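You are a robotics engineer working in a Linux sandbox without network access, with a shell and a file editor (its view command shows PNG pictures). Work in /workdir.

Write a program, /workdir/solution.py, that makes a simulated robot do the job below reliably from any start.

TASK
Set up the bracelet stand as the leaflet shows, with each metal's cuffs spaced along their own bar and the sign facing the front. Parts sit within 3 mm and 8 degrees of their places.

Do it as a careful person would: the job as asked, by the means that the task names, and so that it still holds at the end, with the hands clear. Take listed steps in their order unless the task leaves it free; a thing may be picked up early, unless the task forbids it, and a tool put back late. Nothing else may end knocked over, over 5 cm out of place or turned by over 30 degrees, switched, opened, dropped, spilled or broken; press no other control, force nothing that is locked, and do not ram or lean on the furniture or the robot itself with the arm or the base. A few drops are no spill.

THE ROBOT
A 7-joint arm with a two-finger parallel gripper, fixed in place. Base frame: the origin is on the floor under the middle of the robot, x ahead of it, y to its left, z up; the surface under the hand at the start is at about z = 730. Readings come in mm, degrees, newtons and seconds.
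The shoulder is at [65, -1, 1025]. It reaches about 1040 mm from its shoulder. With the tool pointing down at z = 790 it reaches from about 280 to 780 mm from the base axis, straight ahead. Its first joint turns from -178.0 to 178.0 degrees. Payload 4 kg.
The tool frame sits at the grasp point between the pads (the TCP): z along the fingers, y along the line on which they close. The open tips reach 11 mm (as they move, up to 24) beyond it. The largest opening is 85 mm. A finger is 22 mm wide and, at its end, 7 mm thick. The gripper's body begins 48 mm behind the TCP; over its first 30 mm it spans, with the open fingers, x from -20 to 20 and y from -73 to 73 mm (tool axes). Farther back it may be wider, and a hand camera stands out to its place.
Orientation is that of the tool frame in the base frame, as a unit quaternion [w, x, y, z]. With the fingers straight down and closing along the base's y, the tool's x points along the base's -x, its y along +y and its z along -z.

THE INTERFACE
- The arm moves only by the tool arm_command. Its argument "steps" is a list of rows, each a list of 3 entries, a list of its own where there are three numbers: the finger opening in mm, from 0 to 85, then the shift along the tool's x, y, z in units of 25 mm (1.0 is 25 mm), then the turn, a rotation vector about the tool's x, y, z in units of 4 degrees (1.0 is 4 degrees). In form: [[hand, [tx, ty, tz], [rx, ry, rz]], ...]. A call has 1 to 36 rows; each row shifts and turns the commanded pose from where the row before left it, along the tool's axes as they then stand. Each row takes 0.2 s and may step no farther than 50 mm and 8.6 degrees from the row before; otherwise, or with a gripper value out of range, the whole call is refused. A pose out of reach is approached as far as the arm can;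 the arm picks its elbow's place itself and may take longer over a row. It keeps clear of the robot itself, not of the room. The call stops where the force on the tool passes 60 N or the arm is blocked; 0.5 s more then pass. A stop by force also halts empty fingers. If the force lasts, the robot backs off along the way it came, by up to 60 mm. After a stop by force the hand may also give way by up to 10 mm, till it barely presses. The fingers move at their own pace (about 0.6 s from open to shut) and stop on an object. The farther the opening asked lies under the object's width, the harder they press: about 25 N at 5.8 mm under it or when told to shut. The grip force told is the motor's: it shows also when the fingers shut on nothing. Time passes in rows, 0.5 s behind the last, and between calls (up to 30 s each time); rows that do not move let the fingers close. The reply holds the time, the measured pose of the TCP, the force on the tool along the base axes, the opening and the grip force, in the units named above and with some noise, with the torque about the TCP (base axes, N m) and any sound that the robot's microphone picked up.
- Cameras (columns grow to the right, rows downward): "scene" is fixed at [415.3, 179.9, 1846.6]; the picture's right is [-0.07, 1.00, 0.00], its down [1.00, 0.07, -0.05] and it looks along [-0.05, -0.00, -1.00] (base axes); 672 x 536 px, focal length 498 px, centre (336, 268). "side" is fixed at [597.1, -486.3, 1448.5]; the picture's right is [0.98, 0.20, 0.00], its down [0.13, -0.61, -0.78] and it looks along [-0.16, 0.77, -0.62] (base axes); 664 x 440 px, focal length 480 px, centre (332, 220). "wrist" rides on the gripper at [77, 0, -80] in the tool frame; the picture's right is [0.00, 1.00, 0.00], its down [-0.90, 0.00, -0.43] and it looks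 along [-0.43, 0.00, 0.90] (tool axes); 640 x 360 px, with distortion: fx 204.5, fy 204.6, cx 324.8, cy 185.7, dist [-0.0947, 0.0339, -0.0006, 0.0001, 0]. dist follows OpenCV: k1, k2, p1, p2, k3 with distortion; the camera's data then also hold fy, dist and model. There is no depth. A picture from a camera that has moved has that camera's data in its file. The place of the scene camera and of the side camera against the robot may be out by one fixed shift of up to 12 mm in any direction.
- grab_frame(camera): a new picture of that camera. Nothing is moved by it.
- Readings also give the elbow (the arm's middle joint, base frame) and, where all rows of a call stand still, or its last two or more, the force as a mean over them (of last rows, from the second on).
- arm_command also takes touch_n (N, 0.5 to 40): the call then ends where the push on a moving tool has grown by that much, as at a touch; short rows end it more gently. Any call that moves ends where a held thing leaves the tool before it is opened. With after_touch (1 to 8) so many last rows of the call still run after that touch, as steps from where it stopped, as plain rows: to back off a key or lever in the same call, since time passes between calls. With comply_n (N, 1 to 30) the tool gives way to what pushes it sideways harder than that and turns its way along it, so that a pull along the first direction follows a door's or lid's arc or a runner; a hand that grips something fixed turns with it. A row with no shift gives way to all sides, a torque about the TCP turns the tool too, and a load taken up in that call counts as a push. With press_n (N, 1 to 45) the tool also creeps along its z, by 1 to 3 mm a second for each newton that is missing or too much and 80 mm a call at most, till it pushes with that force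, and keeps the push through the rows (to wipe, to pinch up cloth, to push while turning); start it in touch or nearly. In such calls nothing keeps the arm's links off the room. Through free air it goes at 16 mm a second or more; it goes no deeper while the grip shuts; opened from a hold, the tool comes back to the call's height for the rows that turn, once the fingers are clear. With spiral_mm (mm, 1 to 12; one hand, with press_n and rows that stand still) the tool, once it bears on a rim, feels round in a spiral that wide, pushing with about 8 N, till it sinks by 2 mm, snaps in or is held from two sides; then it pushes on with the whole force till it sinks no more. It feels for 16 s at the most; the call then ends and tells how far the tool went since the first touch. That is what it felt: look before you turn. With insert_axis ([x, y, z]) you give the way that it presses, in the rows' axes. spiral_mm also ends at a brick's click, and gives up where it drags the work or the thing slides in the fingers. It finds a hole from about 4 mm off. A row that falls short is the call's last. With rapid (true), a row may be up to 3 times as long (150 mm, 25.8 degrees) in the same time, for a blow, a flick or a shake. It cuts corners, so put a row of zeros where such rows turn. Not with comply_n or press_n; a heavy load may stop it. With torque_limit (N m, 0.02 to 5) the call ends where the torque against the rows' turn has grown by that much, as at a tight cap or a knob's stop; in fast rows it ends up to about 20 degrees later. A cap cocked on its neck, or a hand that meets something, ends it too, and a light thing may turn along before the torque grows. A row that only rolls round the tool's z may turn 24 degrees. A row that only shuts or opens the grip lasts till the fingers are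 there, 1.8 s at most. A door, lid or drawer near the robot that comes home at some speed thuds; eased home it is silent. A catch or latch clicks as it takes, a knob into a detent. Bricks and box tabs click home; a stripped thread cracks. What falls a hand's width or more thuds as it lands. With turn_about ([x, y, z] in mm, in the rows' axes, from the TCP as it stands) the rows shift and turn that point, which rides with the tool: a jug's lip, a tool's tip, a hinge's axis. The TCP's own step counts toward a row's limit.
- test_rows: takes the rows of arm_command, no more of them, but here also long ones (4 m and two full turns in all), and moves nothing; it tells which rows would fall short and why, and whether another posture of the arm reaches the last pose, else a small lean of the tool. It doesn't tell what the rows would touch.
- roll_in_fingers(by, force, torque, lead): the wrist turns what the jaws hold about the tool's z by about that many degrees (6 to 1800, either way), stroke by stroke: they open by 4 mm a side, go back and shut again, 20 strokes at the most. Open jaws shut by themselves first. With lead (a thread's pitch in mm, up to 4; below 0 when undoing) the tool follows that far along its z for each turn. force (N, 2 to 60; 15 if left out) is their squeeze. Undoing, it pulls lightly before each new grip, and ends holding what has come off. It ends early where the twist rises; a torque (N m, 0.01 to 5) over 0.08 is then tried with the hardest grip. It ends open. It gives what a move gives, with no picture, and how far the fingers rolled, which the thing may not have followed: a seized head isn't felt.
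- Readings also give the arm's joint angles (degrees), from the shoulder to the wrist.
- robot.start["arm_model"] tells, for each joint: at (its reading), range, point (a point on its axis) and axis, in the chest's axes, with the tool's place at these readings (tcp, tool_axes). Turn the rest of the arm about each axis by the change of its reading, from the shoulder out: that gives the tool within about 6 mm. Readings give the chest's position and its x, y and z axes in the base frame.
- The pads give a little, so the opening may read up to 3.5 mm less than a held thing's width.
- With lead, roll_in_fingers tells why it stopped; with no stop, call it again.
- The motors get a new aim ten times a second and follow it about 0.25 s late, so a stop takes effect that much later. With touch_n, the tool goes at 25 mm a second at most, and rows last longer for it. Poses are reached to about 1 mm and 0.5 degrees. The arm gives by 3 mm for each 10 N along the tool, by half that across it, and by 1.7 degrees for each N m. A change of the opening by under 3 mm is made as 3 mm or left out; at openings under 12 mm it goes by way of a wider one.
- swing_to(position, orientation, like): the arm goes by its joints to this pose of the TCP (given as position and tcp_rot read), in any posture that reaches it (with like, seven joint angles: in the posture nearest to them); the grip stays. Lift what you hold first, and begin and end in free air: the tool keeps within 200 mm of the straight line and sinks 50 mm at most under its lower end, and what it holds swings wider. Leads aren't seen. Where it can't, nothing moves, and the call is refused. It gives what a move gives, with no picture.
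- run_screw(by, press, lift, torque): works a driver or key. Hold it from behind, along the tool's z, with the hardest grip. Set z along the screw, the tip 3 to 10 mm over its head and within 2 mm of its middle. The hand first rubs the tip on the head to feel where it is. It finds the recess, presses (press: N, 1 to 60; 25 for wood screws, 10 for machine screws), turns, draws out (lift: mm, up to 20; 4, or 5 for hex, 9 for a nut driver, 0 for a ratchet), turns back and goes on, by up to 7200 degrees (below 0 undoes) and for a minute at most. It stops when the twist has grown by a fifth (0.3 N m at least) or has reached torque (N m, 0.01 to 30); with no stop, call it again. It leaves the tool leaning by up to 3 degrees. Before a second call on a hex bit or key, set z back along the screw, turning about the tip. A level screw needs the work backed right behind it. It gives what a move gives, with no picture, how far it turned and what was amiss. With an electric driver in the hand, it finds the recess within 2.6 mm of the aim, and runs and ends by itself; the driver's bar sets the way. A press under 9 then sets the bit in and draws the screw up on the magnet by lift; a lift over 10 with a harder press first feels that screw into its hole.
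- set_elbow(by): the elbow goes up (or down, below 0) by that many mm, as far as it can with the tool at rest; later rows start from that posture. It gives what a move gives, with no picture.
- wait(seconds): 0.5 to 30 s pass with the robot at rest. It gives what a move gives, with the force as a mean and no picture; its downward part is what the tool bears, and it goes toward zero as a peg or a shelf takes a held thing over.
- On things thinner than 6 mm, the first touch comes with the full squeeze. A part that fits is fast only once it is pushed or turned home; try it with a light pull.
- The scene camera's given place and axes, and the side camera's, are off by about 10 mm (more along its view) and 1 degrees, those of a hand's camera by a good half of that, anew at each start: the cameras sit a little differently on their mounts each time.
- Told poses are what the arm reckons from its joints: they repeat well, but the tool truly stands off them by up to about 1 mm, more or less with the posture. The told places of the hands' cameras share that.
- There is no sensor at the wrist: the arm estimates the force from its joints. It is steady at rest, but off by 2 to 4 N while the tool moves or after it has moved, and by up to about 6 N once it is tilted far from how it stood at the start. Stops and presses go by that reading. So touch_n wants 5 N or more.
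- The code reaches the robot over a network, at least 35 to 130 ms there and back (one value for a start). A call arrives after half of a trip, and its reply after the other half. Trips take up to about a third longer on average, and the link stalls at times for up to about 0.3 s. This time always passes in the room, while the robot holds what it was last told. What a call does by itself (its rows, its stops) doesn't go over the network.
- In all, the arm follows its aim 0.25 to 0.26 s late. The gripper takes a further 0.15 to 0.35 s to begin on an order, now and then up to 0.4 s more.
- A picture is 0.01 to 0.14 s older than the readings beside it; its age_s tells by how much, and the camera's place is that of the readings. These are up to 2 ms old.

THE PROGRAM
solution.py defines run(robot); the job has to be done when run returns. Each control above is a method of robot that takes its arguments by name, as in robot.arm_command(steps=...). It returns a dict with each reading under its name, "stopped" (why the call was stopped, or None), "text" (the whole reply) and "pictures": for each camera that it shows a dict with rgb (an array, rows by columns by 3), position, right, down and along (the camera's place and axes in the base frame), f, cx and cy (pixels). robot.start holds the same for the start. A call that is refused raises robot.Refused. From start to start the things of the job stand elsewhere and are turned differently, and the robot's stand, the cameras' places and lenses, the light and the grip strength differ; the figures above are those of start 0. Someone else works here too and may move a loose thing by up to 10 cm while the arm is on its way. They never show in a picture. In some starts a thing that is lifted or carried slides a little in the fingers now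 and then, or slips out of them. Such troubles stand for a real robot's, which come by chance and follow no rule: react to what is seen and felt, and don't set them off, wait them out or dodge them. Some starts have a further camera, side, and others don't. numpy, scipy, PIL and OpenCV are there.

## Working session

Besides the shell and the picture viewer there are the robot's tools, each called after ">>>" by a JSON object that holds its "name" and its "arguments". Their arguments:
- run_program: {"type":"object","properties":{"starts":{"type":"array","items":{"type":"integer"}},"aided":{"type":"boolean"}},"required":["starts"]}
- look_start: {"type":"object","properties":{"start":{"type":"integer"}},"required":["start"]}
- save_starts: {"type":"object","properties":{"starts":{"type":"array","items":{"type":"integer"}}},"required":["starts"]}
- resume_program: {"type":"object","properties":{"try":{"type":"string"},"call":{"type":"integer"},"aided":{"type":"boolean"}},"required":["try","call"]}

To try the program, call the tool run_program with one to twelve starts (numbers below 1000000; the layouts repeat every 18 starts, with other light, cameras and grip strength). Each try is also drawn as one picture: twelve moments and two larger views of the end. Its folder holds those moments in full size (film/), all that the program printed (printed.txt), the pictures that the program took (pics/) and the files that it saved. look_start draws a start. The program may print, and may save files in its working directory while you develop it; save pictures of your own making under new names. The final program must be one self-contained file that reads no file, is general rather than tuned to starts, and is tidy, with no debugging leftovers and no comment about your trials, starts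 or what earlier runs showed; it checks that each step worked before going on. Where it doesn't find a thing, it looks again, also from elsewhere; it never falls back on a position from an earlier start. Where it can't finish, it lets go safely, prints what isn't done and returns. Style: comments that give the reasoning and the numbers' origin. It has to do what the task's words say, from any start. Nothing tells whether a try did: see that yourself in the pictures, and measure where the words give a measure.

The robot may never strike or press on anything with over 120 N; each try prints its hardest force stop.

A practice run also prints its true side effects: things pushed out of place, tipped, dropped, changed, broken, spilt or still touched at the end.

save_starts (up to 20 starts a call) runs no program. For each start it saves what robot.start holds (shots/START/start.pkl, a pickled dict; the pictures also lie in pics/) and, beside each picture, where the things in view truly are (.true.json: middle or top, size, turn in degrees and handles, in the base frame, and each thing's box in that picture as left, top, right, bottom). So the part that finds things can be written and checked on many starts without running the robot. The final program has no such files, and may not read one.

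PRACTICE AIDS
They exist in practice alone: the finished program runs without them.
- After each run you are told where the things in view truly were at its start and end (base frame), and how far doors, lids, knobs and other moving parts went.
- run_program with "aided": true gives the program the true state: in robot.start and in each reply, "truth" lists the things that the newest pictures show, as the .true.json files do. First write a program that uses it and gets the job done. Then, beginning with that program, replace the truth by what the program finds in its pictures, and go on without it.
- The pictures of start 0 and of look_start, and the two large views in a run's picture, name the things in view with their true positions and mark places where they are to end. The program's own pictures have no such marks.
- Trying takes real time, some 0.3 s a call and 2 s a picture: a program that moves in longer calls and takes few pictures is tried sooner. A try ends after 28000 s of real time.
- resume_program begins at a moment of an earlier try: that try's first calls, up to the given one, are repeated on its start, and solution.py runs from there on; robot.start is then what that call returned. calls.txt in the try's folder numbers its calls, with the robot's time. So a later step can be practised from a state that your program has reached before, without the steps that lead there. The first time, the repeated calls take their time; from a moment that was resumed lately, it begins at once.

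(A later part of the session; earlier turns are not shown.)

>>> {"name": "run_program", "arguments": {"starts": [0,1,3,4,5,6,7,8,9,10,11,12]}}

```text
start 0: the program ran to its end; ended at 33 s after 18 calls; force stops 0; side effects: none; picture: runs/009_start0/film.png
truly, at the start (base frame, mm): stepped side middle [182.0, 583.0, 811.0], turned -45.0 degrees; stepped side middle [216.0, 549.0, 811.0], turned -45.0 degrees; velvet bar middle [245.0, 506.0, 751.0], turned 45.0 degrees; velvet bar middle [284.0, 467.0, 751.0], turned 45.0 degrees; velvet bar middle [323.0, 428.0, 751.0], turned 45.0 degrees; copper cuff middle [657.0, 52.0, 776.0], turned -45.0 degrees; copper cuff middle [552.0, 15.0, 776.0], turned -45.0 degrees; copper cuff middle [762.0, 88.0, 776.0], turned -45.0 degrees; brass cuff middle [620.0, -53.0, 776.0], turned -45.0 degrees; brass cuff middle [623.0, 86.0, 776.0], turned -45.0 degrees; brass cuff middle [728.0, 122.0, 776.0], turned -45.0 degrees; aluminium cuff middle [694.0, 156.0, 776.0], turned -45.0 degrees; aluminium cuff middle [691.0, 18.0, 776.0], turned -45.0 degrees; aluminium cuff middle [586.0, -19.0, 776.0], turned -45.0 degrees; shop sign middle [159.0, 363.0, 760.0], turned -45.0 degrees; ring post middle [684.0, 219.0, 776.0], turned 79.0 degrees
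truly, at the end (base frame, mm): stepped side middle [182.0, 583.0, 811.0], turned -45.0 degrees; stepped side middle [216.0, 549.0, 811.0], turned -45.0 degrees; velvet bar middle [245.0, 506.0, 751.0], turned 45.0 degrees; velvet bar middle [284.0, 467.0, 751.0], turned 45.0 degrees; velvet bar middle [323.0, 428.0, 751.0], turned 45.0 degrees; copper cuff middle [657.0, 52.0, 776.0], turned -45.0 degrees; copper cuff middle [552.0, 15.0, 776.0], turned -45.0 degrees; copper cuff middle [762.0, 88.0, 776.0], turned -45.0 degrees; brass cuff middle [620.0, -53.0, 776.0], turned -45.0 degrees; brass cuff middle [623.0, 86.0, 776.0], turned -45.0 degrees; brass cuff middle [728.0, 122.0, 776.0], turned -45.0 degrees; aluminium cuff middle [694.0, 156.0, 776.0], turned -45.0 degrees; aluminium cuff middle [691.0, 18.0, 776.0], turned -45.0 degrees; aluminium cuff middle [586.0, -19.0, 776.0], turned -45.0 degrees; shop sign middle [159.0, 363.0, 760.0], turned -45.0 degrees; ring post middle [684.0, 219.0, 776.0], turned 79.0 degrees
frame [400. 268. 757.   0.   0. -45.] [40.1, 22.9, 10.4, 69.9, -4.1, 87.8, 15.3]
share 0.9494535519125683 [398.91 266.54 756.42   0.01   0.04 -45.06] [ 4.95  1.01 -8.25 -0.36 -0.13  0.19] 8
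[('start', 0.0, -1.7), ('swing_to', 7.1, -0.2), ('arm_command', 9.7, 10.4), ('arm_command', 13.8, 5.7), ('arm_command', 17.3, -9.8), ('arm_command', 19.4, -8.8), ('arm_command', 24.2, -11.0), ('arm_command', 26.7, 26.9), ('set_elbow', 27.9, 19.0), ('arm_command', 29.9, 12.2), ('arm_command', 32.5, 23.1)]

start 1: the program ran to its end; ended at 31 s after 18 calls; force stops 0; side effects: none; picture: runs/009_start1/film.png
truly, at the start (base frame, mm): stepped side middle [252.0, 583.0, 811.0], turned -45.0 degrees; stepped side middle [286.0, 549.0, 811.0], turned -45.0 degrees; velvet bar middle [316.0, 506.0, 751.0], turned 45.0 degrees; velvet bar middle [355.0, 467.0, 751.0], turned 45.0 degrees; velvet bar middle [394.0, 428.0, 751.0], turned 45.0 degrees; copper cuff middle [728.0, 52.0, 776.0], turned -45.0 degrees; copper cuff middle [623.0, 15.0, 776.0], turned -45.0 degrees; copper cuff middle [832.0, 88.0, 776.0], turned -45.0 degrees; brass cuff middle [691.0, -53.0, 776.0], turned -45.0 degrees; brass cuff middle [694.0, 86.0, 776.0], turned -45.0 degrees; brass cuff middle [798.0, 122.0, 776.0], turned -45.0 degrees; aluminium cuff middle [764.0, 156.0, 776.0], turned -45.0 degrees; aluminium cuff middle [762.0, 18.0, 776.0], turned -45.0 degrees; aluminium cuff middle [657.0, -19.0, 776.0], turned -45.0 degrees; shop sign middle [230.0, 363.0, 760.0], turned -45.0 degrees; ring post middle [375.0, 148.0, 767.0], turned -104.0 degrees
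truly, at the end (base frame, mm): stepped side middle [252.0, 583.0, 811.0], turned -45.0 degrees; stepped side middle [286.0, 549.0, 811.0], turned -45.0 degrees; velvet bar middle [316.0, 506.0, 751.0], turned 45.0 degrees; velvet bar middle [355.0, 467.0, 751.0], turned 45.0 degrees; velvet bar middle [394.0, 428.0, 751.0], turned 45.0 degrees; copper cuff middle [728.0, 52.0, 776.0], turned -45.0 degrees; copper cuff middle [623.0, 15.0, 776.0], turned -45.0 degrees; copper cuff middle [832.0, 88.0, 776.0], turned -45.0 degrees; brass cuff middle [691.0, -53.0, 776.0], turned -45.0 degrees; brass cuff middle [694.0, 86.0, 776.0], turned -45.0 degrees; brass cuff middle [798.0, 122.0, 776.0], turned -45.0 degrees; aluminium cuff middle [764.0, 156.0, 776.0], turned -45.0 degrees; aluminium cuff middle [762.0, 18.0, 776.0], turned -45.0 degrees; aluminium cuff middle [657.0, -19.0, 776.0], turned -45.0 degrees; shop sign middle [230.0, 363.0, 760.0], turned -45.0 degrees; ring post middle [375.0, 148.0, 767.0], turned -104.0 degrees
frame [468. 268. 757.   0.   0. -45.] [34.7, 32.0, 9.2, 55.0, -5.1, 93.1, 17.6]
share 0.9633246010954989 [469.08 266.9  757.7    0.05   0.13 -45.03] [-2.04  5.98  0.36  0.37  0.24  0.31] 8
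[('start', 0.0, 0.3), ('swing_to', 7.4, 0.2), ('arm_command', 10.2, 9.2), ('arm_command', 13.7, 6.6), ('arm_command', 17.1, -7.8), ('arm_command', 19.1, -5.5), ('arm_command', 23.2, -8.3), ('arm_command', 25.6, 23.8), ('arm_command', 27.6, 19.3), ('arm_command', 30.2, 28.2), ('set_elbow', 31.3, 23.1)]

start 3: the program ran to its end; ended at 31 s after 17 calls; force stops 0; side effects: none; picture: runs/009_start3/film.png
truly, at the start (base frame, mm): stepped side middle [252.0, 654.0, 811.0], turned -45.0 degrees; stepped side middle [286.0, 620.0, 811.0], turned -45.0 degrees; velvet bar middle [316.0, 576.0, 751.0], turned 45.0 degrees; velvet bar middle [355.0, 537.0, 751.0], turned 45.0 degrees; velvet bar middle [394.0, 499.0, 751.0], turned 45.0 degrees; copper cuff middle [728.0, 122.0, 776.0], turned -45.0 degrees; copper cuff middle [623.0, 86.0, 776.0], turned -45.0 degrees; copper cuff middle [832.0, 159.0, 776.0], turned -45.0 degrees; brass cuff middle [691.0, 18.0, 776.0], turned -45.0 degrees; brass cuff middle [694.0, 156.0, 776.0], turned -45.0 degrees; brass cuff middle [798.0, 193.0, 776.0], turned -45.0 degrees; aluminium cuff middle [764.0, 227.0, 776.0], turned -45.0 degrees; aluminium cuff middle [762.0, 88.0, 776.0], turned -45.0 degrees; aluminium cuff middle [657.0, 52.0, 776.0], turned -45.0 degrees; shop sign middle [230.0, 433.0, 760.0], turned -45.0 degrees; ring post middle [593.0, 444.0, 776.0], turned 62.0 degrees
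truly, at the end (base frame, mm): stepped side middle [252.0, 654.0, 811.0], turned -45.0 degrees; stepped side middle [286.0, 620.0, 811.0], turned -45.0 degrees; velvet bar middle [316.0, 576.0, 751.0], turned 45.0 degrees; velvet bar middle [355.0, 537.0, 751.0], turned 45.0 degrees; velvet bar middle [394.0, 499.0, 751.0], turned 45.0 degrees; copper cuff middle [728.0, 122.0, 776.0], turned -45.0 degrees; copper cuff middle [623.0, 86.0, 776.0], turned -45.0 degrees; copper cuff middle [832.0, 159.0, 776.0], turned -45.0 degrees; brass cuff middle [691.0, 18.0, 776.0], turned -45.0 degrees; brass cuff middle [694.0, 156.0, 776.0], turned -45.0 degrees; brass cuff middle [798.0, 193.0, 776.0], turned -45.0 degrees; aluminium cuff middle [764.0, 227.0, 776.0], turned -45.0 degrees; aluminium cuff middle [762.0, 88.0, 776.0], turned -45.0 degrees; aluminium cuff middle [657.0, 52.0, 776.0], turned -45.0 degrees; shop sign middle [230.0, 433.0, 760.0], turned -45.0 degrees; ring post middle [593.0, 444.0, 776.0], turned 62.0 degrees
frame [472. 332. 757.   0.   0. -45.] [35.0, 40.0, -3.9, 40.7, 2.6, 99.3, 6.9]
share 0.9439148747506096 [470.39 337.32 756.52   0.1   -0.05 -45.14] [ -4.13  -2.49 -12.6   -1.01   0.42   0.78] 8
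[('start', 0.0, -40.3), ('swing_to', 8.7, -2.2), ('arm_command', 10.6, -3.9), ('arm_command', 14.1, -5.0), ('arm_command', 17.9, -17.9), ('arm_command', 20.0, -15.2), ('arm_command', 24.1, -12.1), ('arm_command', 26.5, 16.2), ('arm_command', 28.5, 11.1), ('arm_command', 31.2, 18.2)]

start 4: the program ran to its end; ended at 31 s after 18 calls; force stops 0; side effects: none; picture: runs/009_start4/film.png
truly, at the start (base frame, mm): stepped side middle [182.0, 654.0, 811.0], turned -45.0 degrees; stepped side middle [216.0, 620.0, 811.0], turned -45.0 degrees; velvet bar middle [245.0, 576.0, 751.0], turned 45.0 degrees; velvet bar middle [284.0, 537.0, 751.0], turned 45.0 degrees; velvet bar middle [323.0, 499.0, 751.0], turned 45.0 degrees; copper cuff middle [657.0, 122.0, 776.0], turned -45.0 degrees; copper cuff middle [552.0, 86.0, 776.0], turned -45.0 degrees; copper cuff middle [762.0, 159.0, 776.0], turned -45.0 degrees; brass cuff middle [620.0, 18.0, 776.0], turned -45.0 degrees; brass cuff middle [623.0, 156.0, 776.0], turned -45.0 degrees; brass cuff middle [728.0, 193.0, 776.0], turned -45.0 degrees; aluminium cuff middle [694.0, 227.0, 776.0], turned -45.0 degrees; aluminium cuff middle [691.0, 88.0, 776.0], turned -45.0 degrees; aluminium cuff middle [586.0, 52.0, 776.0], turned -45.0 degrees; shop sign middle [159.0, 433.0, 760.0], turned -45.0 degrees; ring post middle [416.0, 105.0, 767.0], turned -86.0 degrees
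truly, at the end (base frame, mm): stepped side middle [182.0, 654.0, 811.0], turned -45.0 degrees; stepped side middle [216.0, 620.0, 811.0], turned -45.0 degrees; velvet bar middle [245.0, 576.0, 751.0], turned 45.0 degrees; velvet bar middle [284.0, 537.0, 751.0], turned 45.0 degrees; velvet bar middle [323.0, 499.0, 751.0], turned 45.0 degrees; copper cuff middle [657.0, 122.0, 776.0], turned -45.0 degrees; copper cuff middle [552.0, 86.0, 776.0], turned -45.0 degrees; copper cuff middle [762.0, 159.0, 776.0], turned -45.0 degrees; brass cuff middle [620.0, 18.0, 776.0], turned -45.0 degrees; brass cuff middle [623.0, 156.0, 776.0], turned -45.0 degrees; brass cuff middle [728.0, 193.0, 776.0], turned -45.0 degrees; aluminium cuff middle [694.0, 227.0, 776.0], turned -45.0 degrees; aluminium cuff middle [691.0, 88.0, 776.0], turned -45.0 degrees; aluminium cuff middle [586.0, 52.0, 776.0], turned -45.0 degrees; shop sign middle [159.0, 433.0, 760.0], turned -45.0 degrees; ring post middle [416.0, 105.0, 767.0], turned -86.0 degrees
frame [404. 332. 757.   0.   0. -45.] [44.1, 30.1, 3.9, 58.2, -2.1, 92.0, 3.8]
share 0.9498663101604278 [398.28 338.37 756.54   0.06   0.06 -44.99] [ 2.18 -0.62 -2.42 -0.28 -0.57 -0.6 ] 8
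[('start', 0.0, -0.7), ('swing_to', 8.0, -0.2), ('arm_command', 9.8, 3.9), ('arm_command', 13.3, 0.8), ('arm_command', 16.8, -12.0), ('arm_command', 18.8, -11.3), ('arm_command', 22.9, -9.6), ('arm_command', 25.4, 23.3), ('arm_command', 27.5, 16.9), ('arm_command', 30.2, 27.4), ('set_elbow', 31.4, 16.5)]

start 5: the program ran to its end; ended at 31 s after 17 calls; force stops 0; side effects: none; picture: runs/009_start5/film.png
truly, at the start (base frame, mm): stepped side middle [491.0, 184.0, 811.0], turned -90.0 degrees; stepped side middle [491.0, 136.0, 811.0], turned -90.0 degrees; velvet bar middle [481.0, 84.0, 751.0], turned 0.0 degrees; velvet bar middle [481.0, 29.0, 751.0], turned 0.0 degrees; velvet bar middle [481.0, -26.0, 751.0], turned 0.0 degrees; copper cuff middle [451.0, -528.0, 776.0], turned -90.0 degrees; copper cuff middle [351.0, -480.0, 776.0], turned -90.0 degrees; copper cuff middle [551.0, -576.0, 776.0], turned -90.0 degrees; brass cuff middle [351.0, -576.0, 776.0], turned -90.0 degrees; brass cuff middle [451.0, -480.0, 776.0], turned -90.0 degrees; brass cuff middle [551.0, -528.0, 776.0], turned -90.0 degrees; aluminium cuff middle [551.0, -480.0, 776.0], turned -90.0 degrees; aluminium cuff middle [451.0, -576.0, 776.0], turned -90.0 degrees; aluminium cuff middle [351.0, -528.0, 776.0], turned -90.0 degrees; shop sign middle [319.0, 44.0, 760.0], turned -90.0 degrees; ring post middle [590.0, -177.0, 776.0], turned -14.0 degrees
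truly, at the end (base frame, mm): stepped side middle [491.0, 184.0, 811.0], turned -90.0 degrees; stepped side middle [491.0, 136.0, 811.0], turned -90.0 degrees; velvet bar middle [481.0, 84.0, 751.0], turned 0.0 degrees; velvet bar middle [481.0, 29.0, 751.0], turned 0.0 degrees; velvet bar middle [481.0, -26.0, 751.0], turned 0.0 degrees; copper cuff middle [451.0, -528.0, 776.0], turned -90.0 degrees; copper cuff middle [351.0, -480.0, 776.0], turned -90.0 degrees; copper cuff middle [551.0, -576.0, 776.0], turned -90.0 degrees; brass cuff middle [351.0, -576.0, 776.0], turned -90.0 degrees; brass cuff middle [451.0, -480.0, 776.0], turned -90.0 degrees; brass cuff middle [551.0, -528.0, 776.0], turned -90.0 degrees; aluminium cuff middle [551.0, -480.0, 776.0], turned -90.0 degrees; aluminium cuff middle [451.0, -576.0, 776.0], turned -90.0 degrees; aluminium cuff middle [351.0, -528.0, 776.0], turned -90.0 degrees; shop sign middle [319.0, 44.0, 760.0], turned -90.0 degrees; ring post middle [590.0, -177.0, 776.0], turned -14.0 degrees
frame [ 424.  -200.   757.    -0.    -0.   -90.5] [-33.5, 20.4, -3.8, 73.6, 1.5, 86.2, 29.8]
share 0.9590497737556561 [ 421.15 -192.92  756.39    0.07   -0.01  -89.97] [-5.47  0.59 -6.02 -0.35  0.23  0.41] 8
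[('start', 0.0, 29.0), ('swing_to', 8.8, 0.2), ('arm_command', 10.6, -3.8), ('arm_command', 14.0, -9.9), ('arm_command', 17.5, -23.3), ('arm_command', 19.6, -22.2), ('arm_command', 23.7, -24.9), ('arm_command', 26.2, 11.9), ('arm_command', 28.3, 6.7), ('arm_command', 31.0, 19.1)]

start 6: the program ran to its end; ended at 39 s after 22 calls; force stops 0; side effects: none; picture: runs/009_start6/film.png
truly, at the start (base frame, mm): stepped side middle [441.0, 284.0, 811.0], turned -90.0 degrees; stepped side middle [441.0, 236.0, 811.0], turned -90.0 degrees; velvet bar middle [431.0, 184.0, 751.0], turned 0.0 degrees; velvet bar middle [431.0, 129.0, 751.0], turned 0.0 degrees; velvet bar middle [431.0, 74.0, 751.0], turned 0.0 degrees; copper cuff middle [401.0, -428.0, 776.0], turned -90.0 degrees; copper cuff middle [301.0, -380.0, 776.0], turned -90.0 degrees; copper cuff middle [501.0, -476.0, 776.0], turned -90.0 degrees; brass cuff middle [301.0, -476.0, 776.0], turned -90.0 degrees; brass cuff middle [401.0, -380.0, 776.0], turned -90.0 degrees; brass cuff middle [501.0, -428.0, 776.0], turned -90.0 degrees; aluminium cuff middle [501.0, -380.0, 776.0], turned -90.0 degrees; aluminium cuff middle [401.0, -476.0, 776.0], turned -90.0 degrees; aluminium cuff middle [301.0, -428.0, 776.0], turned -90.0 degrees; shop sign middle [269.0, 144.0, 760.0], turned -90.0 degrees; ring post middle [532.0, -329.0, 776.0], turned 55.0 degrees
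truly, at the end (base frame, mm): stepped side middle [441.0, 284.0, 811.0], turned -90.0 degrees; stepped side middle [441.0, 236.0, 811.0], turned -90.0 degrees; velvet bar middle [431.0, 184.0, 751.0], turned 0.0 degrees; velvet bar middle [431.0, 129.0, 751.0], turned 0.0 degrees; velvet bar middle [431.0, 74.0, 751.0], turned 0.0 degrees; copper cuff middle [401.0, -428.0, 776.0], turned -90.0 degrees; copper cuff middle [301.0, -380.0, 776.0], turned -90.0 degrees; copper cuff middle [501.0, -476.0, 776.0], turned -90.0 degrees; brass cuff middle [301.0, -476.0, 776.0], turned -90.0 degrees; brass cuff middle [401.0, -380.0, 776.0], turned -90.0 degrees; brass cuff middle [501.0, -428.0, 776.0], turned -90.0 degrees; aluminium cuff middle [501.0, -380.0, 776.0], turned -90.0 degrees; aluminium cuff middle [401.0, -476.0, 776.0], turned -90.0 degrees; aluminium cuff middle [301.0, -428.0, 776.0], turned -90.0 degrees; shop sign middle [269.0, 144.0, 760.0], turned -90.0 degrees; ring post middle [532.0, -329.0, 776.0], turned 55.0 degrees
frame [368.  -92.  757.   -0.   -0.  -90.5] [-37.9, 9.1, -20.9, 89.3, 3.4, 82.0, 15.0]
share 0.9620392849260649 [371.22 -93.03 756.63   0.05  -0.04 -89.97] [ 1.37 -1.64 -5.7   0.11  0.44  0.02] 8
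[('start', 0.0, 0.8), ('swing_to', 7.4, 0.4), ('arm_command', 10.5, -20.9), ('arm_command', 14.2, -30.4), ('set_elbow', 15.7, -13.0), ('arm_command', 19.3, -24.5), ('arm_command', 21.6, -26.7), ('set_elbow', 22.6, -26.7), ('arm_command', 27.2, -28.8), ('set_elbow', 28.8, -11.8), ('arm_command', 31.5, 34.5), ('set_elbow', 32.8, 25.8), ('arm_command', 35.0, 18.6), ('arm_command', 37.9, 34.4), ('set_elbow', 39.0, 28.4)]

start 7: the program ran to its end; ended at 35 s after 20 calls; force stops 0; side effects: none; picture: runs/009_start7/film.png
truly, at the start (base frame, mm): stepped side middle [491.0, 334.0, 811.0], turned -90.0 degrees; stepped side middle [491.0, 286.0, 811.0], turned -90.0 degrees; velvet bar middle [481.0, 234.0, 751.0], turned 0.0 degrees; velvet bar middle [481.0, 179.0, 751.0], turned 0.0 degrees; velvet bar middle [481.0, 124.0, 751.0], turned 0.0 degrees; copper cuff middle [451.0, -378.0, 776.0], turned -90.0 degrees; copper cuff middle [351.0, -330.0, 776.0], turned -90.0 degrees; copper cuff middle [551.0, -426.0, 776.0], turned -90.0 degrees; brass cuff middle [351.0, -426.0, 776.0], turned -90.0 degrees; brass cuff middle [451.0, -330.0, 776.0], turned -90.0 degrees; brass cuff middle [551.0, -378.0, 776.0], turned -90.0 degrees; aluminium cuff middle [551.0, -330.0, 776.0], turned -90.0 degrees; aluminium cuff middle [451.0, -426.0, 776.0], turned -90.0 degrees; aluminium cuff middle [351.0, -378.0, 776.0], turned -90.0 degrees; shop sign middle [319.0, 194.0, 760.0], turned -90.0 degrees; ring post middle [643.0, 92.0, 767.0], turned -41.0 degrees
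truly, at the end (base frame, mm): stepped side middle [491.0, 334.0, 811.0], turned -90.0 degrees; stepped side middle [491.0, 286.0, 811.0], turned -90.0 degrees; velvet bar middle [481.0, 234.0, 751.0], turned 0.0 degrees; velvet bar middle [481.0, 179.0, 751.0], turned 0.0 degrees; velvet bar middle [481.0, 124.0, 751.0], turned 0.0 degrees; copper cuff middle [451.0, -378.0, 776.0], turned -90.0 degrees; copper cuff middle [351.0, -330.0, 776.0], turned -90.0 degrees; copper cuff middle [551.0, -426.0, 776.0], turned -90.0 degrees; brass cuff middle [351.0, -426.0, 776.0], turned -90.0 degrees; brass cuff middle [451.0, -330.0, 776.0], turned -90.0 degrees; brass cuff middle [551.0, -378.0, 776.0], turned -90.0 degrees; aluminium cuff middle [551.0, -330.0, 776.0], turned -90.0 degrees; aluminium cuff middle [451.0, -426.0, 776.0], turned -90.0 degrees; aluminium cuff middle [351.0, -378.0, 776.0], turned -90.0 degrees; shop sign middle [319.0, 194.0, 760.0], turned -90.0 degrees; ring post middle [643.0, 92.0, 767.0], turned -41.0 degrees
frame [420. -36. 757.  -0.  -0. -90.] [-27.8, 14.9, -21.6, 82.4, 5.8, 83.9, 5.6]
share 0.9612194110327665 [421.09 -43.08 755.99   0.08  -0.02 -90.02] [ 4.59 -3.01  6.66  0.04  0.23  0.19] 8
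[('start', 0.0, -0.2), ('swing_to', 7.8, -1.6), ('arm_command', 10.6, -21.6), ('arm_command', 14.0, -25.6), ('set_elbow', 15.4, -13.2), ('arm_command', 18.9, -26.1), ('set_elbow', 20.0, -19.0), ('arm_command', 22.0, -20.9), ('arm_command', 26.3, -23.7), ('arm_command', 28.8, 22.0), ('arm_command', 30.9, 15.8), ('arm_command', 33.5, 29.5), ('set_elbow', 34.8, 19.9)]

start 8: the program ran to its end; ended at 31 s after 17 calls; force stops 0; side effects: none; picture: runs/009_start8/film.png
truly, at the start (base frame, mm): stepped side middle [252.0, 513.0, 811.0], turned -45.0 degrees; stepped side middle [286.0, 479.0, 811.0], turned -45.0 degrees; velvet bar middle [316.0, 435.0, 751.0], turned 45.0 degrees; velvet bar middle [355.0, 396.0, 751.0], turned 45.0 degrees; velvet bar middle [394.0, 357.0, 751.0], turned 45.0 degrees; copper cuff middle [728.0, -19.0, 776.0], turned -45.0 degrees; copper cuff middle [623.0, -56.0, 776.0], turned -45.0 degrees; copper cuff middle [832.0, 18.0, 776.0], turned -45.0 degrees; brass cuff middle [691.0, -124.0, 776.0], turned -45.0 degrees; brass cuff middle [694.0, 15.0, 776.0], turned -45.0 degrees; brass cuff middle [798.0, 52.0, 776.0], turned -45.0 degrees; aluminium cuff middle [764.0, 86.0, 776.0], turned -45.0 degrees; aluminium cuff middle [762.0, -53.0, 776.0], turned -45.0 degrees; aluminium cuff middle [657.0, -90.0, 776.0], turned -45.0 degrees; shop sign middle [230.0, 292.0, 760.0], turned -45.0 degrees; ring post middle [631.0, 3.0, 776.0], turned 48.0 degrees
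truly, at the end (base frame, mm): stepped side middle [252.0, 513.0, 811.0], turned -45.0 degrees; stepped side middle [286.0, 479.0, 811.0], turned -45.0 degrees; velvet bar middle [316.0, 435.0, 751.0], turned 45.0 degrees; velvet bar middle [355.0, 396.0, 751.0], turned 45.0 degrees; velvet bar middle [394.0, 357.0, 751.0], turned 45.0 degrees; copper cuff middle [728.0, -19.0, 776.0], turned -45.0 degrees; copper cuff middle [623.0, -56.0, 776.0], turned -45.0 degrees; copper cuff middle [832.0, 18.0, 776.0], turned -45.0 degrees; brass cuff middle [691.0, -124.0, 776.0], turned -45.0 degrees; brass cuff middle [694.0, 15.0, 776.0], turned -45.0 degrees; brass cuff middle [798.0, 52.0, 776.0], turned -45.0 degrees; aluminium cuff middle [764.0, 86.0, 776.0], turned -45.0 degrees; aluminium cuff middle [762.0, -53.0, 776.0], turned -45.0 degrees; aluminium cuff middle [657.0, -90.0, 776.0], turned -45.0 degrees; shop sign middle [230.0, 292.0, 760.0], turned -45.0 degrees; ring post middle [631.0, 3.0, 776.0], turned 48.0 degrees
frame [472. 204. 757.   0.   0. -45.] [18.4, 26.5, -9.4, 64.6, 4.2, 89.5, 17.9]
share 0.9618177559147342 [468.81 196.3  756.04   0.01   0.1  -45.01] [-0.59  5.14 -0.63 -0.24  0.69 -0.17] 8
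[('start', 0.0, -64.7), ('swing_to', 8.8, -2.1), ('arm_command', 10.8, -9.4), ('arm_command', 14.2, -10.7), ('arm_command', 17.7, -23.6), ('arm_command', 19.9, -24.1), ('arm_command', 24.0, -24.2), ('arm_command', 26.5, 8.6), ('arm_command', 28.6, 3.0), ('arm_command', 31.3, 13.3)]

start 9: the program ran to its end; ended at 36 s after 19 calls; force stops 0; side effects: none; picture: runs/009_start9/film.png
truly, at the start (base frame, mm): stepped side middle [217.0, 619.0, 811.0], turned -45.0 degrees; stepped side middle [251.0, 585.0, 811.0], turned -45.0 degrees; velvet bar middle [281.0, 541.0, 751.0], turned 45.0 degrees; velvet bar middle [320.0, 502.0, 751.0], turned 45.0 degrees; velvet bar middle [359.0, 463.0, 751.0], turned 45.0 degrees; copper cuff middle [692.0, 87.0, 776.0], turned -45.0 degrees; copper cuff middle [588.0, 50.0, 776.0], turned -45.0 degrees; copper cuff middle [797.0, 124.0, 776.0], turned -45.0 degrees; brass cuff middle [655.0, -18.0, 776.0], turned -45.0 degrees; brass cuff middle [658.0, 121.0, 776.0], turned -45.0 degrees; brass cuff middle [763.0, 158.0, 776.0], turned -45.0 degrees; aluminium cuff middle [729.0, 192.0, 776.0], turned -45.0 degrees; aluminium cuff middle [726.0, 53.0, 776.0], turned -45.0 degrees; aluminium cuff middle [622.0, 16.0, 776.0], turned -45.0 degrees; shop sign middle [194.0, 398.0, 760.0], turned -45.0 degrees; ring post middle [510.0, 560.0, 767.0], turned 20.0 degrees
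truly, at the end (base frame, mm): stepped side middle [217.0, 619.0, 811.0], turned -45.0 degrees; stepped side middle [251.0, 585.0, 811.0], turned -45.0 degrees; velvet bar middle [281.0, 541.0, 751.0], turned 45.0 degrees; velvet bar middle [320.0, 502.0, 751.0], turned 45.0 degrees; velvet bar middle [359.0, 463.0, 751.0], turned 45.0 degrees; copper cuff middle [692.0, 87.0, 776.0], turned -45.0 degrees; copper cuff middle [588.0, 50.0, 776.0], turned -45.0 degrees; copper cuff middle [797.0, 124.0, 776.0], turned -45.0 degrees; brass cuff middle [655.0, -18.0, 776.0], turned -45.0 degrees; brass cuff middle [658.0, 121.0, 776.0], turned -45.0 degrees; brass cuff middle [763.0, 158.0, 776.0], turned -45.0 degrees; aluminium cuff middle [729.0, 192.0, 776.0], turned -45.0 degrees; aluminium cuff middle [726.0, 53.0, 776.0], turned -45.0 degrees; aluminium cuff middle [622.0, 16.0, 776.0], turned -45.0 degrees; shop sign middle [194.0, 398.0, 760.0], turned -45.0 degrees; ring post middle [510.0, 560.0, 767.0], turned 20.0 degrees
frame [428. 304. 757.   0.   0. -45.] [24.9, 30.1, -18.9, 59.4, 9.5, 92.0, 2.1]
share 0.9573770491803278 [434.21 302.29 756.62  -0.02   0.01 -45.01] [  2.9    2.6  -16.81  -0.58  -0.06   0.49] 8
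[('start', 0.0, 42.7), ('swing_to', 9.0, 0.6), ('arm_command', 12.1, -18.9), ('arm_command', 15.5, -20.2), ('arm_command', 19.0, -30.2), ('set_elbow', 20.6, -5.6), ('arm_command', 22.7, -3.8), ('arm_command', 27.4, -6.8), ('arm_command', 30.6, 27.4), ('set_elbow', 31.8, 19.9), ('arm_command', 33.8, 13.9), ('arm_command', 36.4, 22.7)]

start 10: the program ran to its end; ended at 35 s after 20 calls; force stops 0; side effects: none; picture: runs/009_start10/film.png
truly, at the start (base frame, mm): stepped side middle [491.0, 284.0, 811.0], turned -90.0 degrees; stepped side middle [491.0, 236.0, 811.0], turned -90.0 degrees; velvet bar middle [481.0, 184.0, 751.0], turned 0.0 degrees; velvet bar middle [481.0, 129.0, 751.0], turned 0.0 degrees; velvet bar middle [481.0, 74.0, 751.0], turned 0.0 degrees; copper cuff middle [451.0, -428.0, 776.0], turned -90.0 degrees; copper cuff middle [351.0, -380.0, 776.0], turned -90.0 degrees; copper cuff middle [551.0, -476.0, 776.0], turned -90.0 degrees; brass cuff middle [351.0, -476.0, 776.0], turned -90.0 degrees; brass cuff middle [451.0, -380.0, 776.0], turned -90.0 degrees; brass cuff middle [551.0, -428.0, 776.0], turned -90.0 degrees; aluminium cuff middle [551.0, -380.0, 776.0], turned -90.0 degrees; aluminium cuff middle [451.0, -476.0, 776.0], turned -90.0 degrees; aluminium cuff middle [351.0, -428.0, 776.0], turned -90.0 degrees; shop sign middle [319.0, 144.0, 760.0], turned -90.0 degrees; ring post middle [630.0, -291.0, 767.0], turned -18.0 degrees
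truly, at the end (base frame, mm): stepped side middle [491.0, 284.0, 811.0], turned -90.0 degrees; stepped side middle [491.0, 236.0, 811.0], turned -90.0 degrees; velvet bar middle [481.0, 184.0, 751.0], turned 0.0 degrees; velvet bar middle [481.0, 129.0, 751.0], turned 0.0 degrees; velvet bar middle [481.0, 74.0, 751.0], turned 0.0 degrees; copper cuff middle [451.0, -428.0, 776.0], turned -90.0 degrees; copper cuff middle [351.0, -380.0, 776.0], turned -90.0 degrees; copper cuff middle [551.0, -476.0, 776.0], turned -90.0 degrees; brass cuff middle [351.0, -476.0, 776.0], turned -90.0 degrees; brass cuff middle [451.0, -380.0, 776.0], turned -90.0 degrees; brass cuff middle [551.0, -428.0, 776.0], turned -90.0 degrees; aluminium cuff middle [551.0, -380.0, 776.0], turned -90.0 degrees; aluminium cuff middle [451.0, -476.0, 776.0], turned -90.0 degrees; aluminium cuff middle [351.0, -428.0, 776.0], turned -90.0 degrees; shop sign middle [319.0, 144.0, 760.0], turned -90.0 degrees; ring post middle [630.0, -291.0, 767.0], turned -18.0 degrees
frame [ 436.  -104.   757.    -0.    -0.   -90.5] [-20.4, 13.2, -1.2, 83.4, 0.4, 83.4, 18.8]
share 0.9618169848584596 [420.54 -92.61 757.33   0.04   0.08 -90.04] [-4.2   3.38 13.17 -0.63  0.15 -0.24] 8
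[('start', 0.0, 33.9), ('swing_to', 9.2, 1.3), ('arm_command', 10.8, -1.2), ('arm_command', 14.2, -8.5), ('arm_command', 17.6, -23.0), ('arm_command', 19.8, -23.7), ('arm_command', 23.8, -25.1), ('set_elbow', 25.4, -14.2), ('arm_command', 27.8, 27.8), ('set_elbow', 29.0, 19.0), ('arm_command', 31.0, 12.2), ('arm_command', 33.6, 25.6), ('set_elbow', 34.8, 16.2)]

start 11: the program ran to its end; ended at 31 s after 17 calls; force stops 0; side effects: none; picture: runs/009_start11/film.png
truly, at the start (base frame, mm): stepped side middle [441.0, 184.0, 811.0], turned -90.0 degrees; stepped side middle [441.0, 136.0, 811.0], turned -90.0 degrees; velvet bar middle [431.0, 84.0, 751.0], turned 0.0 degrees; velvet bar middle [431.0, 29.0, 751.0], turned 0.0 degrees; velvet bar middle [431.0, -26.0, 751.0], turned 0.0 degrees; copper cuff middle [401.0, -528.0, 776.0], turned -90.0 degrees; copper cuff middle [301.0, -480.0, 776.0], turned -90.0 degrees; copper cuff middle [501.0, -576.0, 776.0], turned -90.0 degrees; brass cuff middle [301.0, -576.0, 776.0], turned -90.0 degrees; brass cuff middle [401.0, -480.0, 776.0], turned -90.0 degrees; brass cuff middle [501.0, -528.0, 776.0], turned -90.0 degrees; aluminium cuff middle [501.0, -480.0, 776.0], turned -90.0 degrees; aluminium cuff middle [401.0, -576.0, 776.0], turned -90.0 degrees; aluminium cuff middle [301.0, -528.0, 776.0], turned -90.0 degrees; shop sign middle [269.0, 44.0, 760.0], turned -90.0 degrees; ring post middle [589.0, 3.0, 767.0], turned 102.0 degrees
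truly, at the end (base frame, mm): stepped side middle [441.0, 184.0, 811.0], turned -90.0 degrees; stepped side middle [441.0, 136.0, 811.0], turned -90.0 degrees; velvet bar middle [431.0, 84.0, 751.0], turned 0.0 degrees; velvet bar middle [431.0, 29.0, 751.0], turned 0.0 degrees; velvet bar middle [431.0, -26.0, 751.0], turned 0.0 degrees; copper cuff middle [401.0, -528.0, 776.0], turned -90.0 degrees; copper cuff middle [301.0, -480.0, 776.0], turned -90.0 degrees; copper cuff middle [501.0, -576.0, 776.0], turned -90.0 degrees; brass cuff middle [301.0, -576.0, 776.0], turned -90.0 degrees; brass cuff middle [401.0, -480.0, 776.0], turned -90.0 degrees; brass cuff middle [501.0, -528.0, 776.0], turned -90.0 degrees; aluminium cuff middle [501.0, -480.0, 776.0], turned -90.0 degrees; aluminium cuff middle [401.0, -576.0, 776.0], turned -90.0 degrees; aluminium cuff middle [301.0, -528.0, 776.0], turned -90.0 degrees; shop sign middle [269.0, 44.0, 760.0], turned -90.0 degrees; ring post middle [589.0, 3.0, 767.0], turned 102.0 degrees
frame [ 368.  -192.   757.     0.     0.   -89.5] [-32.3, 14.7, 0.9, 81.3, -0.4, 83.9, 33.6]
share 0.958949459280512 [ 370.73 -192.52  757.07    0.13    0.08  -90.02] [ 0.07 -2.67 -0.43  0.   -0.02  0.39] 8
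[('start', 0.0, 36.1), ('swing_to', 8.7, 3.2), ('arm_command', 10.5, 0.9), ('arm_command', 14.0, -12.3), ('arm_command', 17.5, -22.7), ('arm_command', 19.7, -21.3), ('arm_command', 23.8, -25.0), ('arm_command', 26.3, 14.3), ('arm_command', 28.4, 9.0), ('arm_command', 31.1, 23.6)]

start 12: the program ran to its end; ended at 39 s after 22 calls; force stops 0; side effects: none; picture: runs/009_start12/film.png
truly, at the start (base frame, mm): stepped side middle [441.0, 284.0, 811.0], turned -90.0 degrees; stepped side middle [441.0, 236.0, 811.0], turned -90.0 degrees; velvet bar middle [431.0, 184.0, 751.0], turned 0.0 degrees; velvet bar middle [431.0, 129.0, 751.0], turned 0.0 degrees; velvet bar middle [431.0, 74.0, 751.0], turned 0.0 degrees; copper cuff middle [401.0, -428.0, 776.0], turned -90.0 degrees; copper cuff middle [301.0, -380.0, 776.0], turned -90.0 degrees; copper cuff middle [501.0, -476.0, 776.0], turned -90.0 degrees; brass cuff middle [301.0, -476.0, 776.0], turned -90.0 degrees; brass cuff middle [401.0, -380.0, 776.0], turned -90.0 degrees; brass cuff middle [501.0, -428.0, 776.0], turned -90.0 degrees; aluminium cuff middle [501.0, -380.0, 776.0], turned -90.0 degrees; aluminium cuff middle [401.0, -476.0, 776.0], turned -90.0 degrees; aluminium cuff middle [301.0, -428.0, 776.0], turned -90.0 degrees; shop sign middle [269.0, 144.0, 760.0], turned -90.0 degrees; ring post middle [546.0, -40.0, 776.0], turned -157.0 degrees
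truly, at the end (base frame, mm): stepped side middle [441.0, 284.0, 811.0], turned -90.0 degrees; stepped side middle [441.0, 236.0, 811.0], turned -90.0 degrees; velvet bar middle [431.0, 184.0, 751.0], turned 0.0 degrees; velvet bar middle [431.0, 129.0, 751.0], turned 0.0 degrees; velvet bar middle [431.0, 74.0, 751.0], turned 0.0 degrees; copper cuff middle [401.0, -428.0, 776.0], turned -90.0 degrees; copper cuff middle [301.0, -380.0, 776.0], turned -90.0 degrees; copper cuff middle [501.0, -476.0, 776.0], turned -90.0 degrees; brass cuff middle [301.0, -476.0, 776.0], turned -90.0 degrees; brass cuff middle [401.0, -380.0, 776.0], turned -90.0 degrees; brass cuff middle [501.0, -428.0, 776.0], turned -90.0 degrees; aluminium cuff middle [501.0, -380.0, 776.0], turned -90.0 degrees; aluminium cuff middle [401.0, -476.0, 776.0], turned -90.0 degrees; aluminium cuff middle [301.0, -428.0, 776.0], turned -90.0 degrees; shop sign middle [269.0, 144.0, 760.0], turned -90.0 degrees; ring post middle [546.0, -40.0, 776.0], turned -157.0 degrees
frame [376. -96. 757.   0.   0. -89.] [-26.0, 10.4, -6.0, 87.0, 1.4, 82.5, 19.4]
share 0.9594438006952491 [370.62 -93.47 755.84   0.     0.03 -90.02] [ 0.92  3.97  3.48 -0.08 -0.22  0.68] 8
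[('start', 0.0, 29.6), ('swing_to', 8.6, 1.8), ('arm_command', 10.7, -6.0), ('arm_command', 14.3, -18.7), ('arm_command', 17.9, -31.3), ('set_elbow', 19.1, -25.2), ('arm_command', 21.3, -27.1), ('set_elbow', 22.3, -27.1), ('arm_command', 26.7, -28.9), ('set_elbow', 28.2, -15.0), ('arm_command', 30.9, 29.4), ('set_elbow', 32.1, 22.2), ('arm_command', 34.4, 15.3), ('arm_command', 37.2, 30.8), ('set_elbow', 38.5, 19.9)]
```

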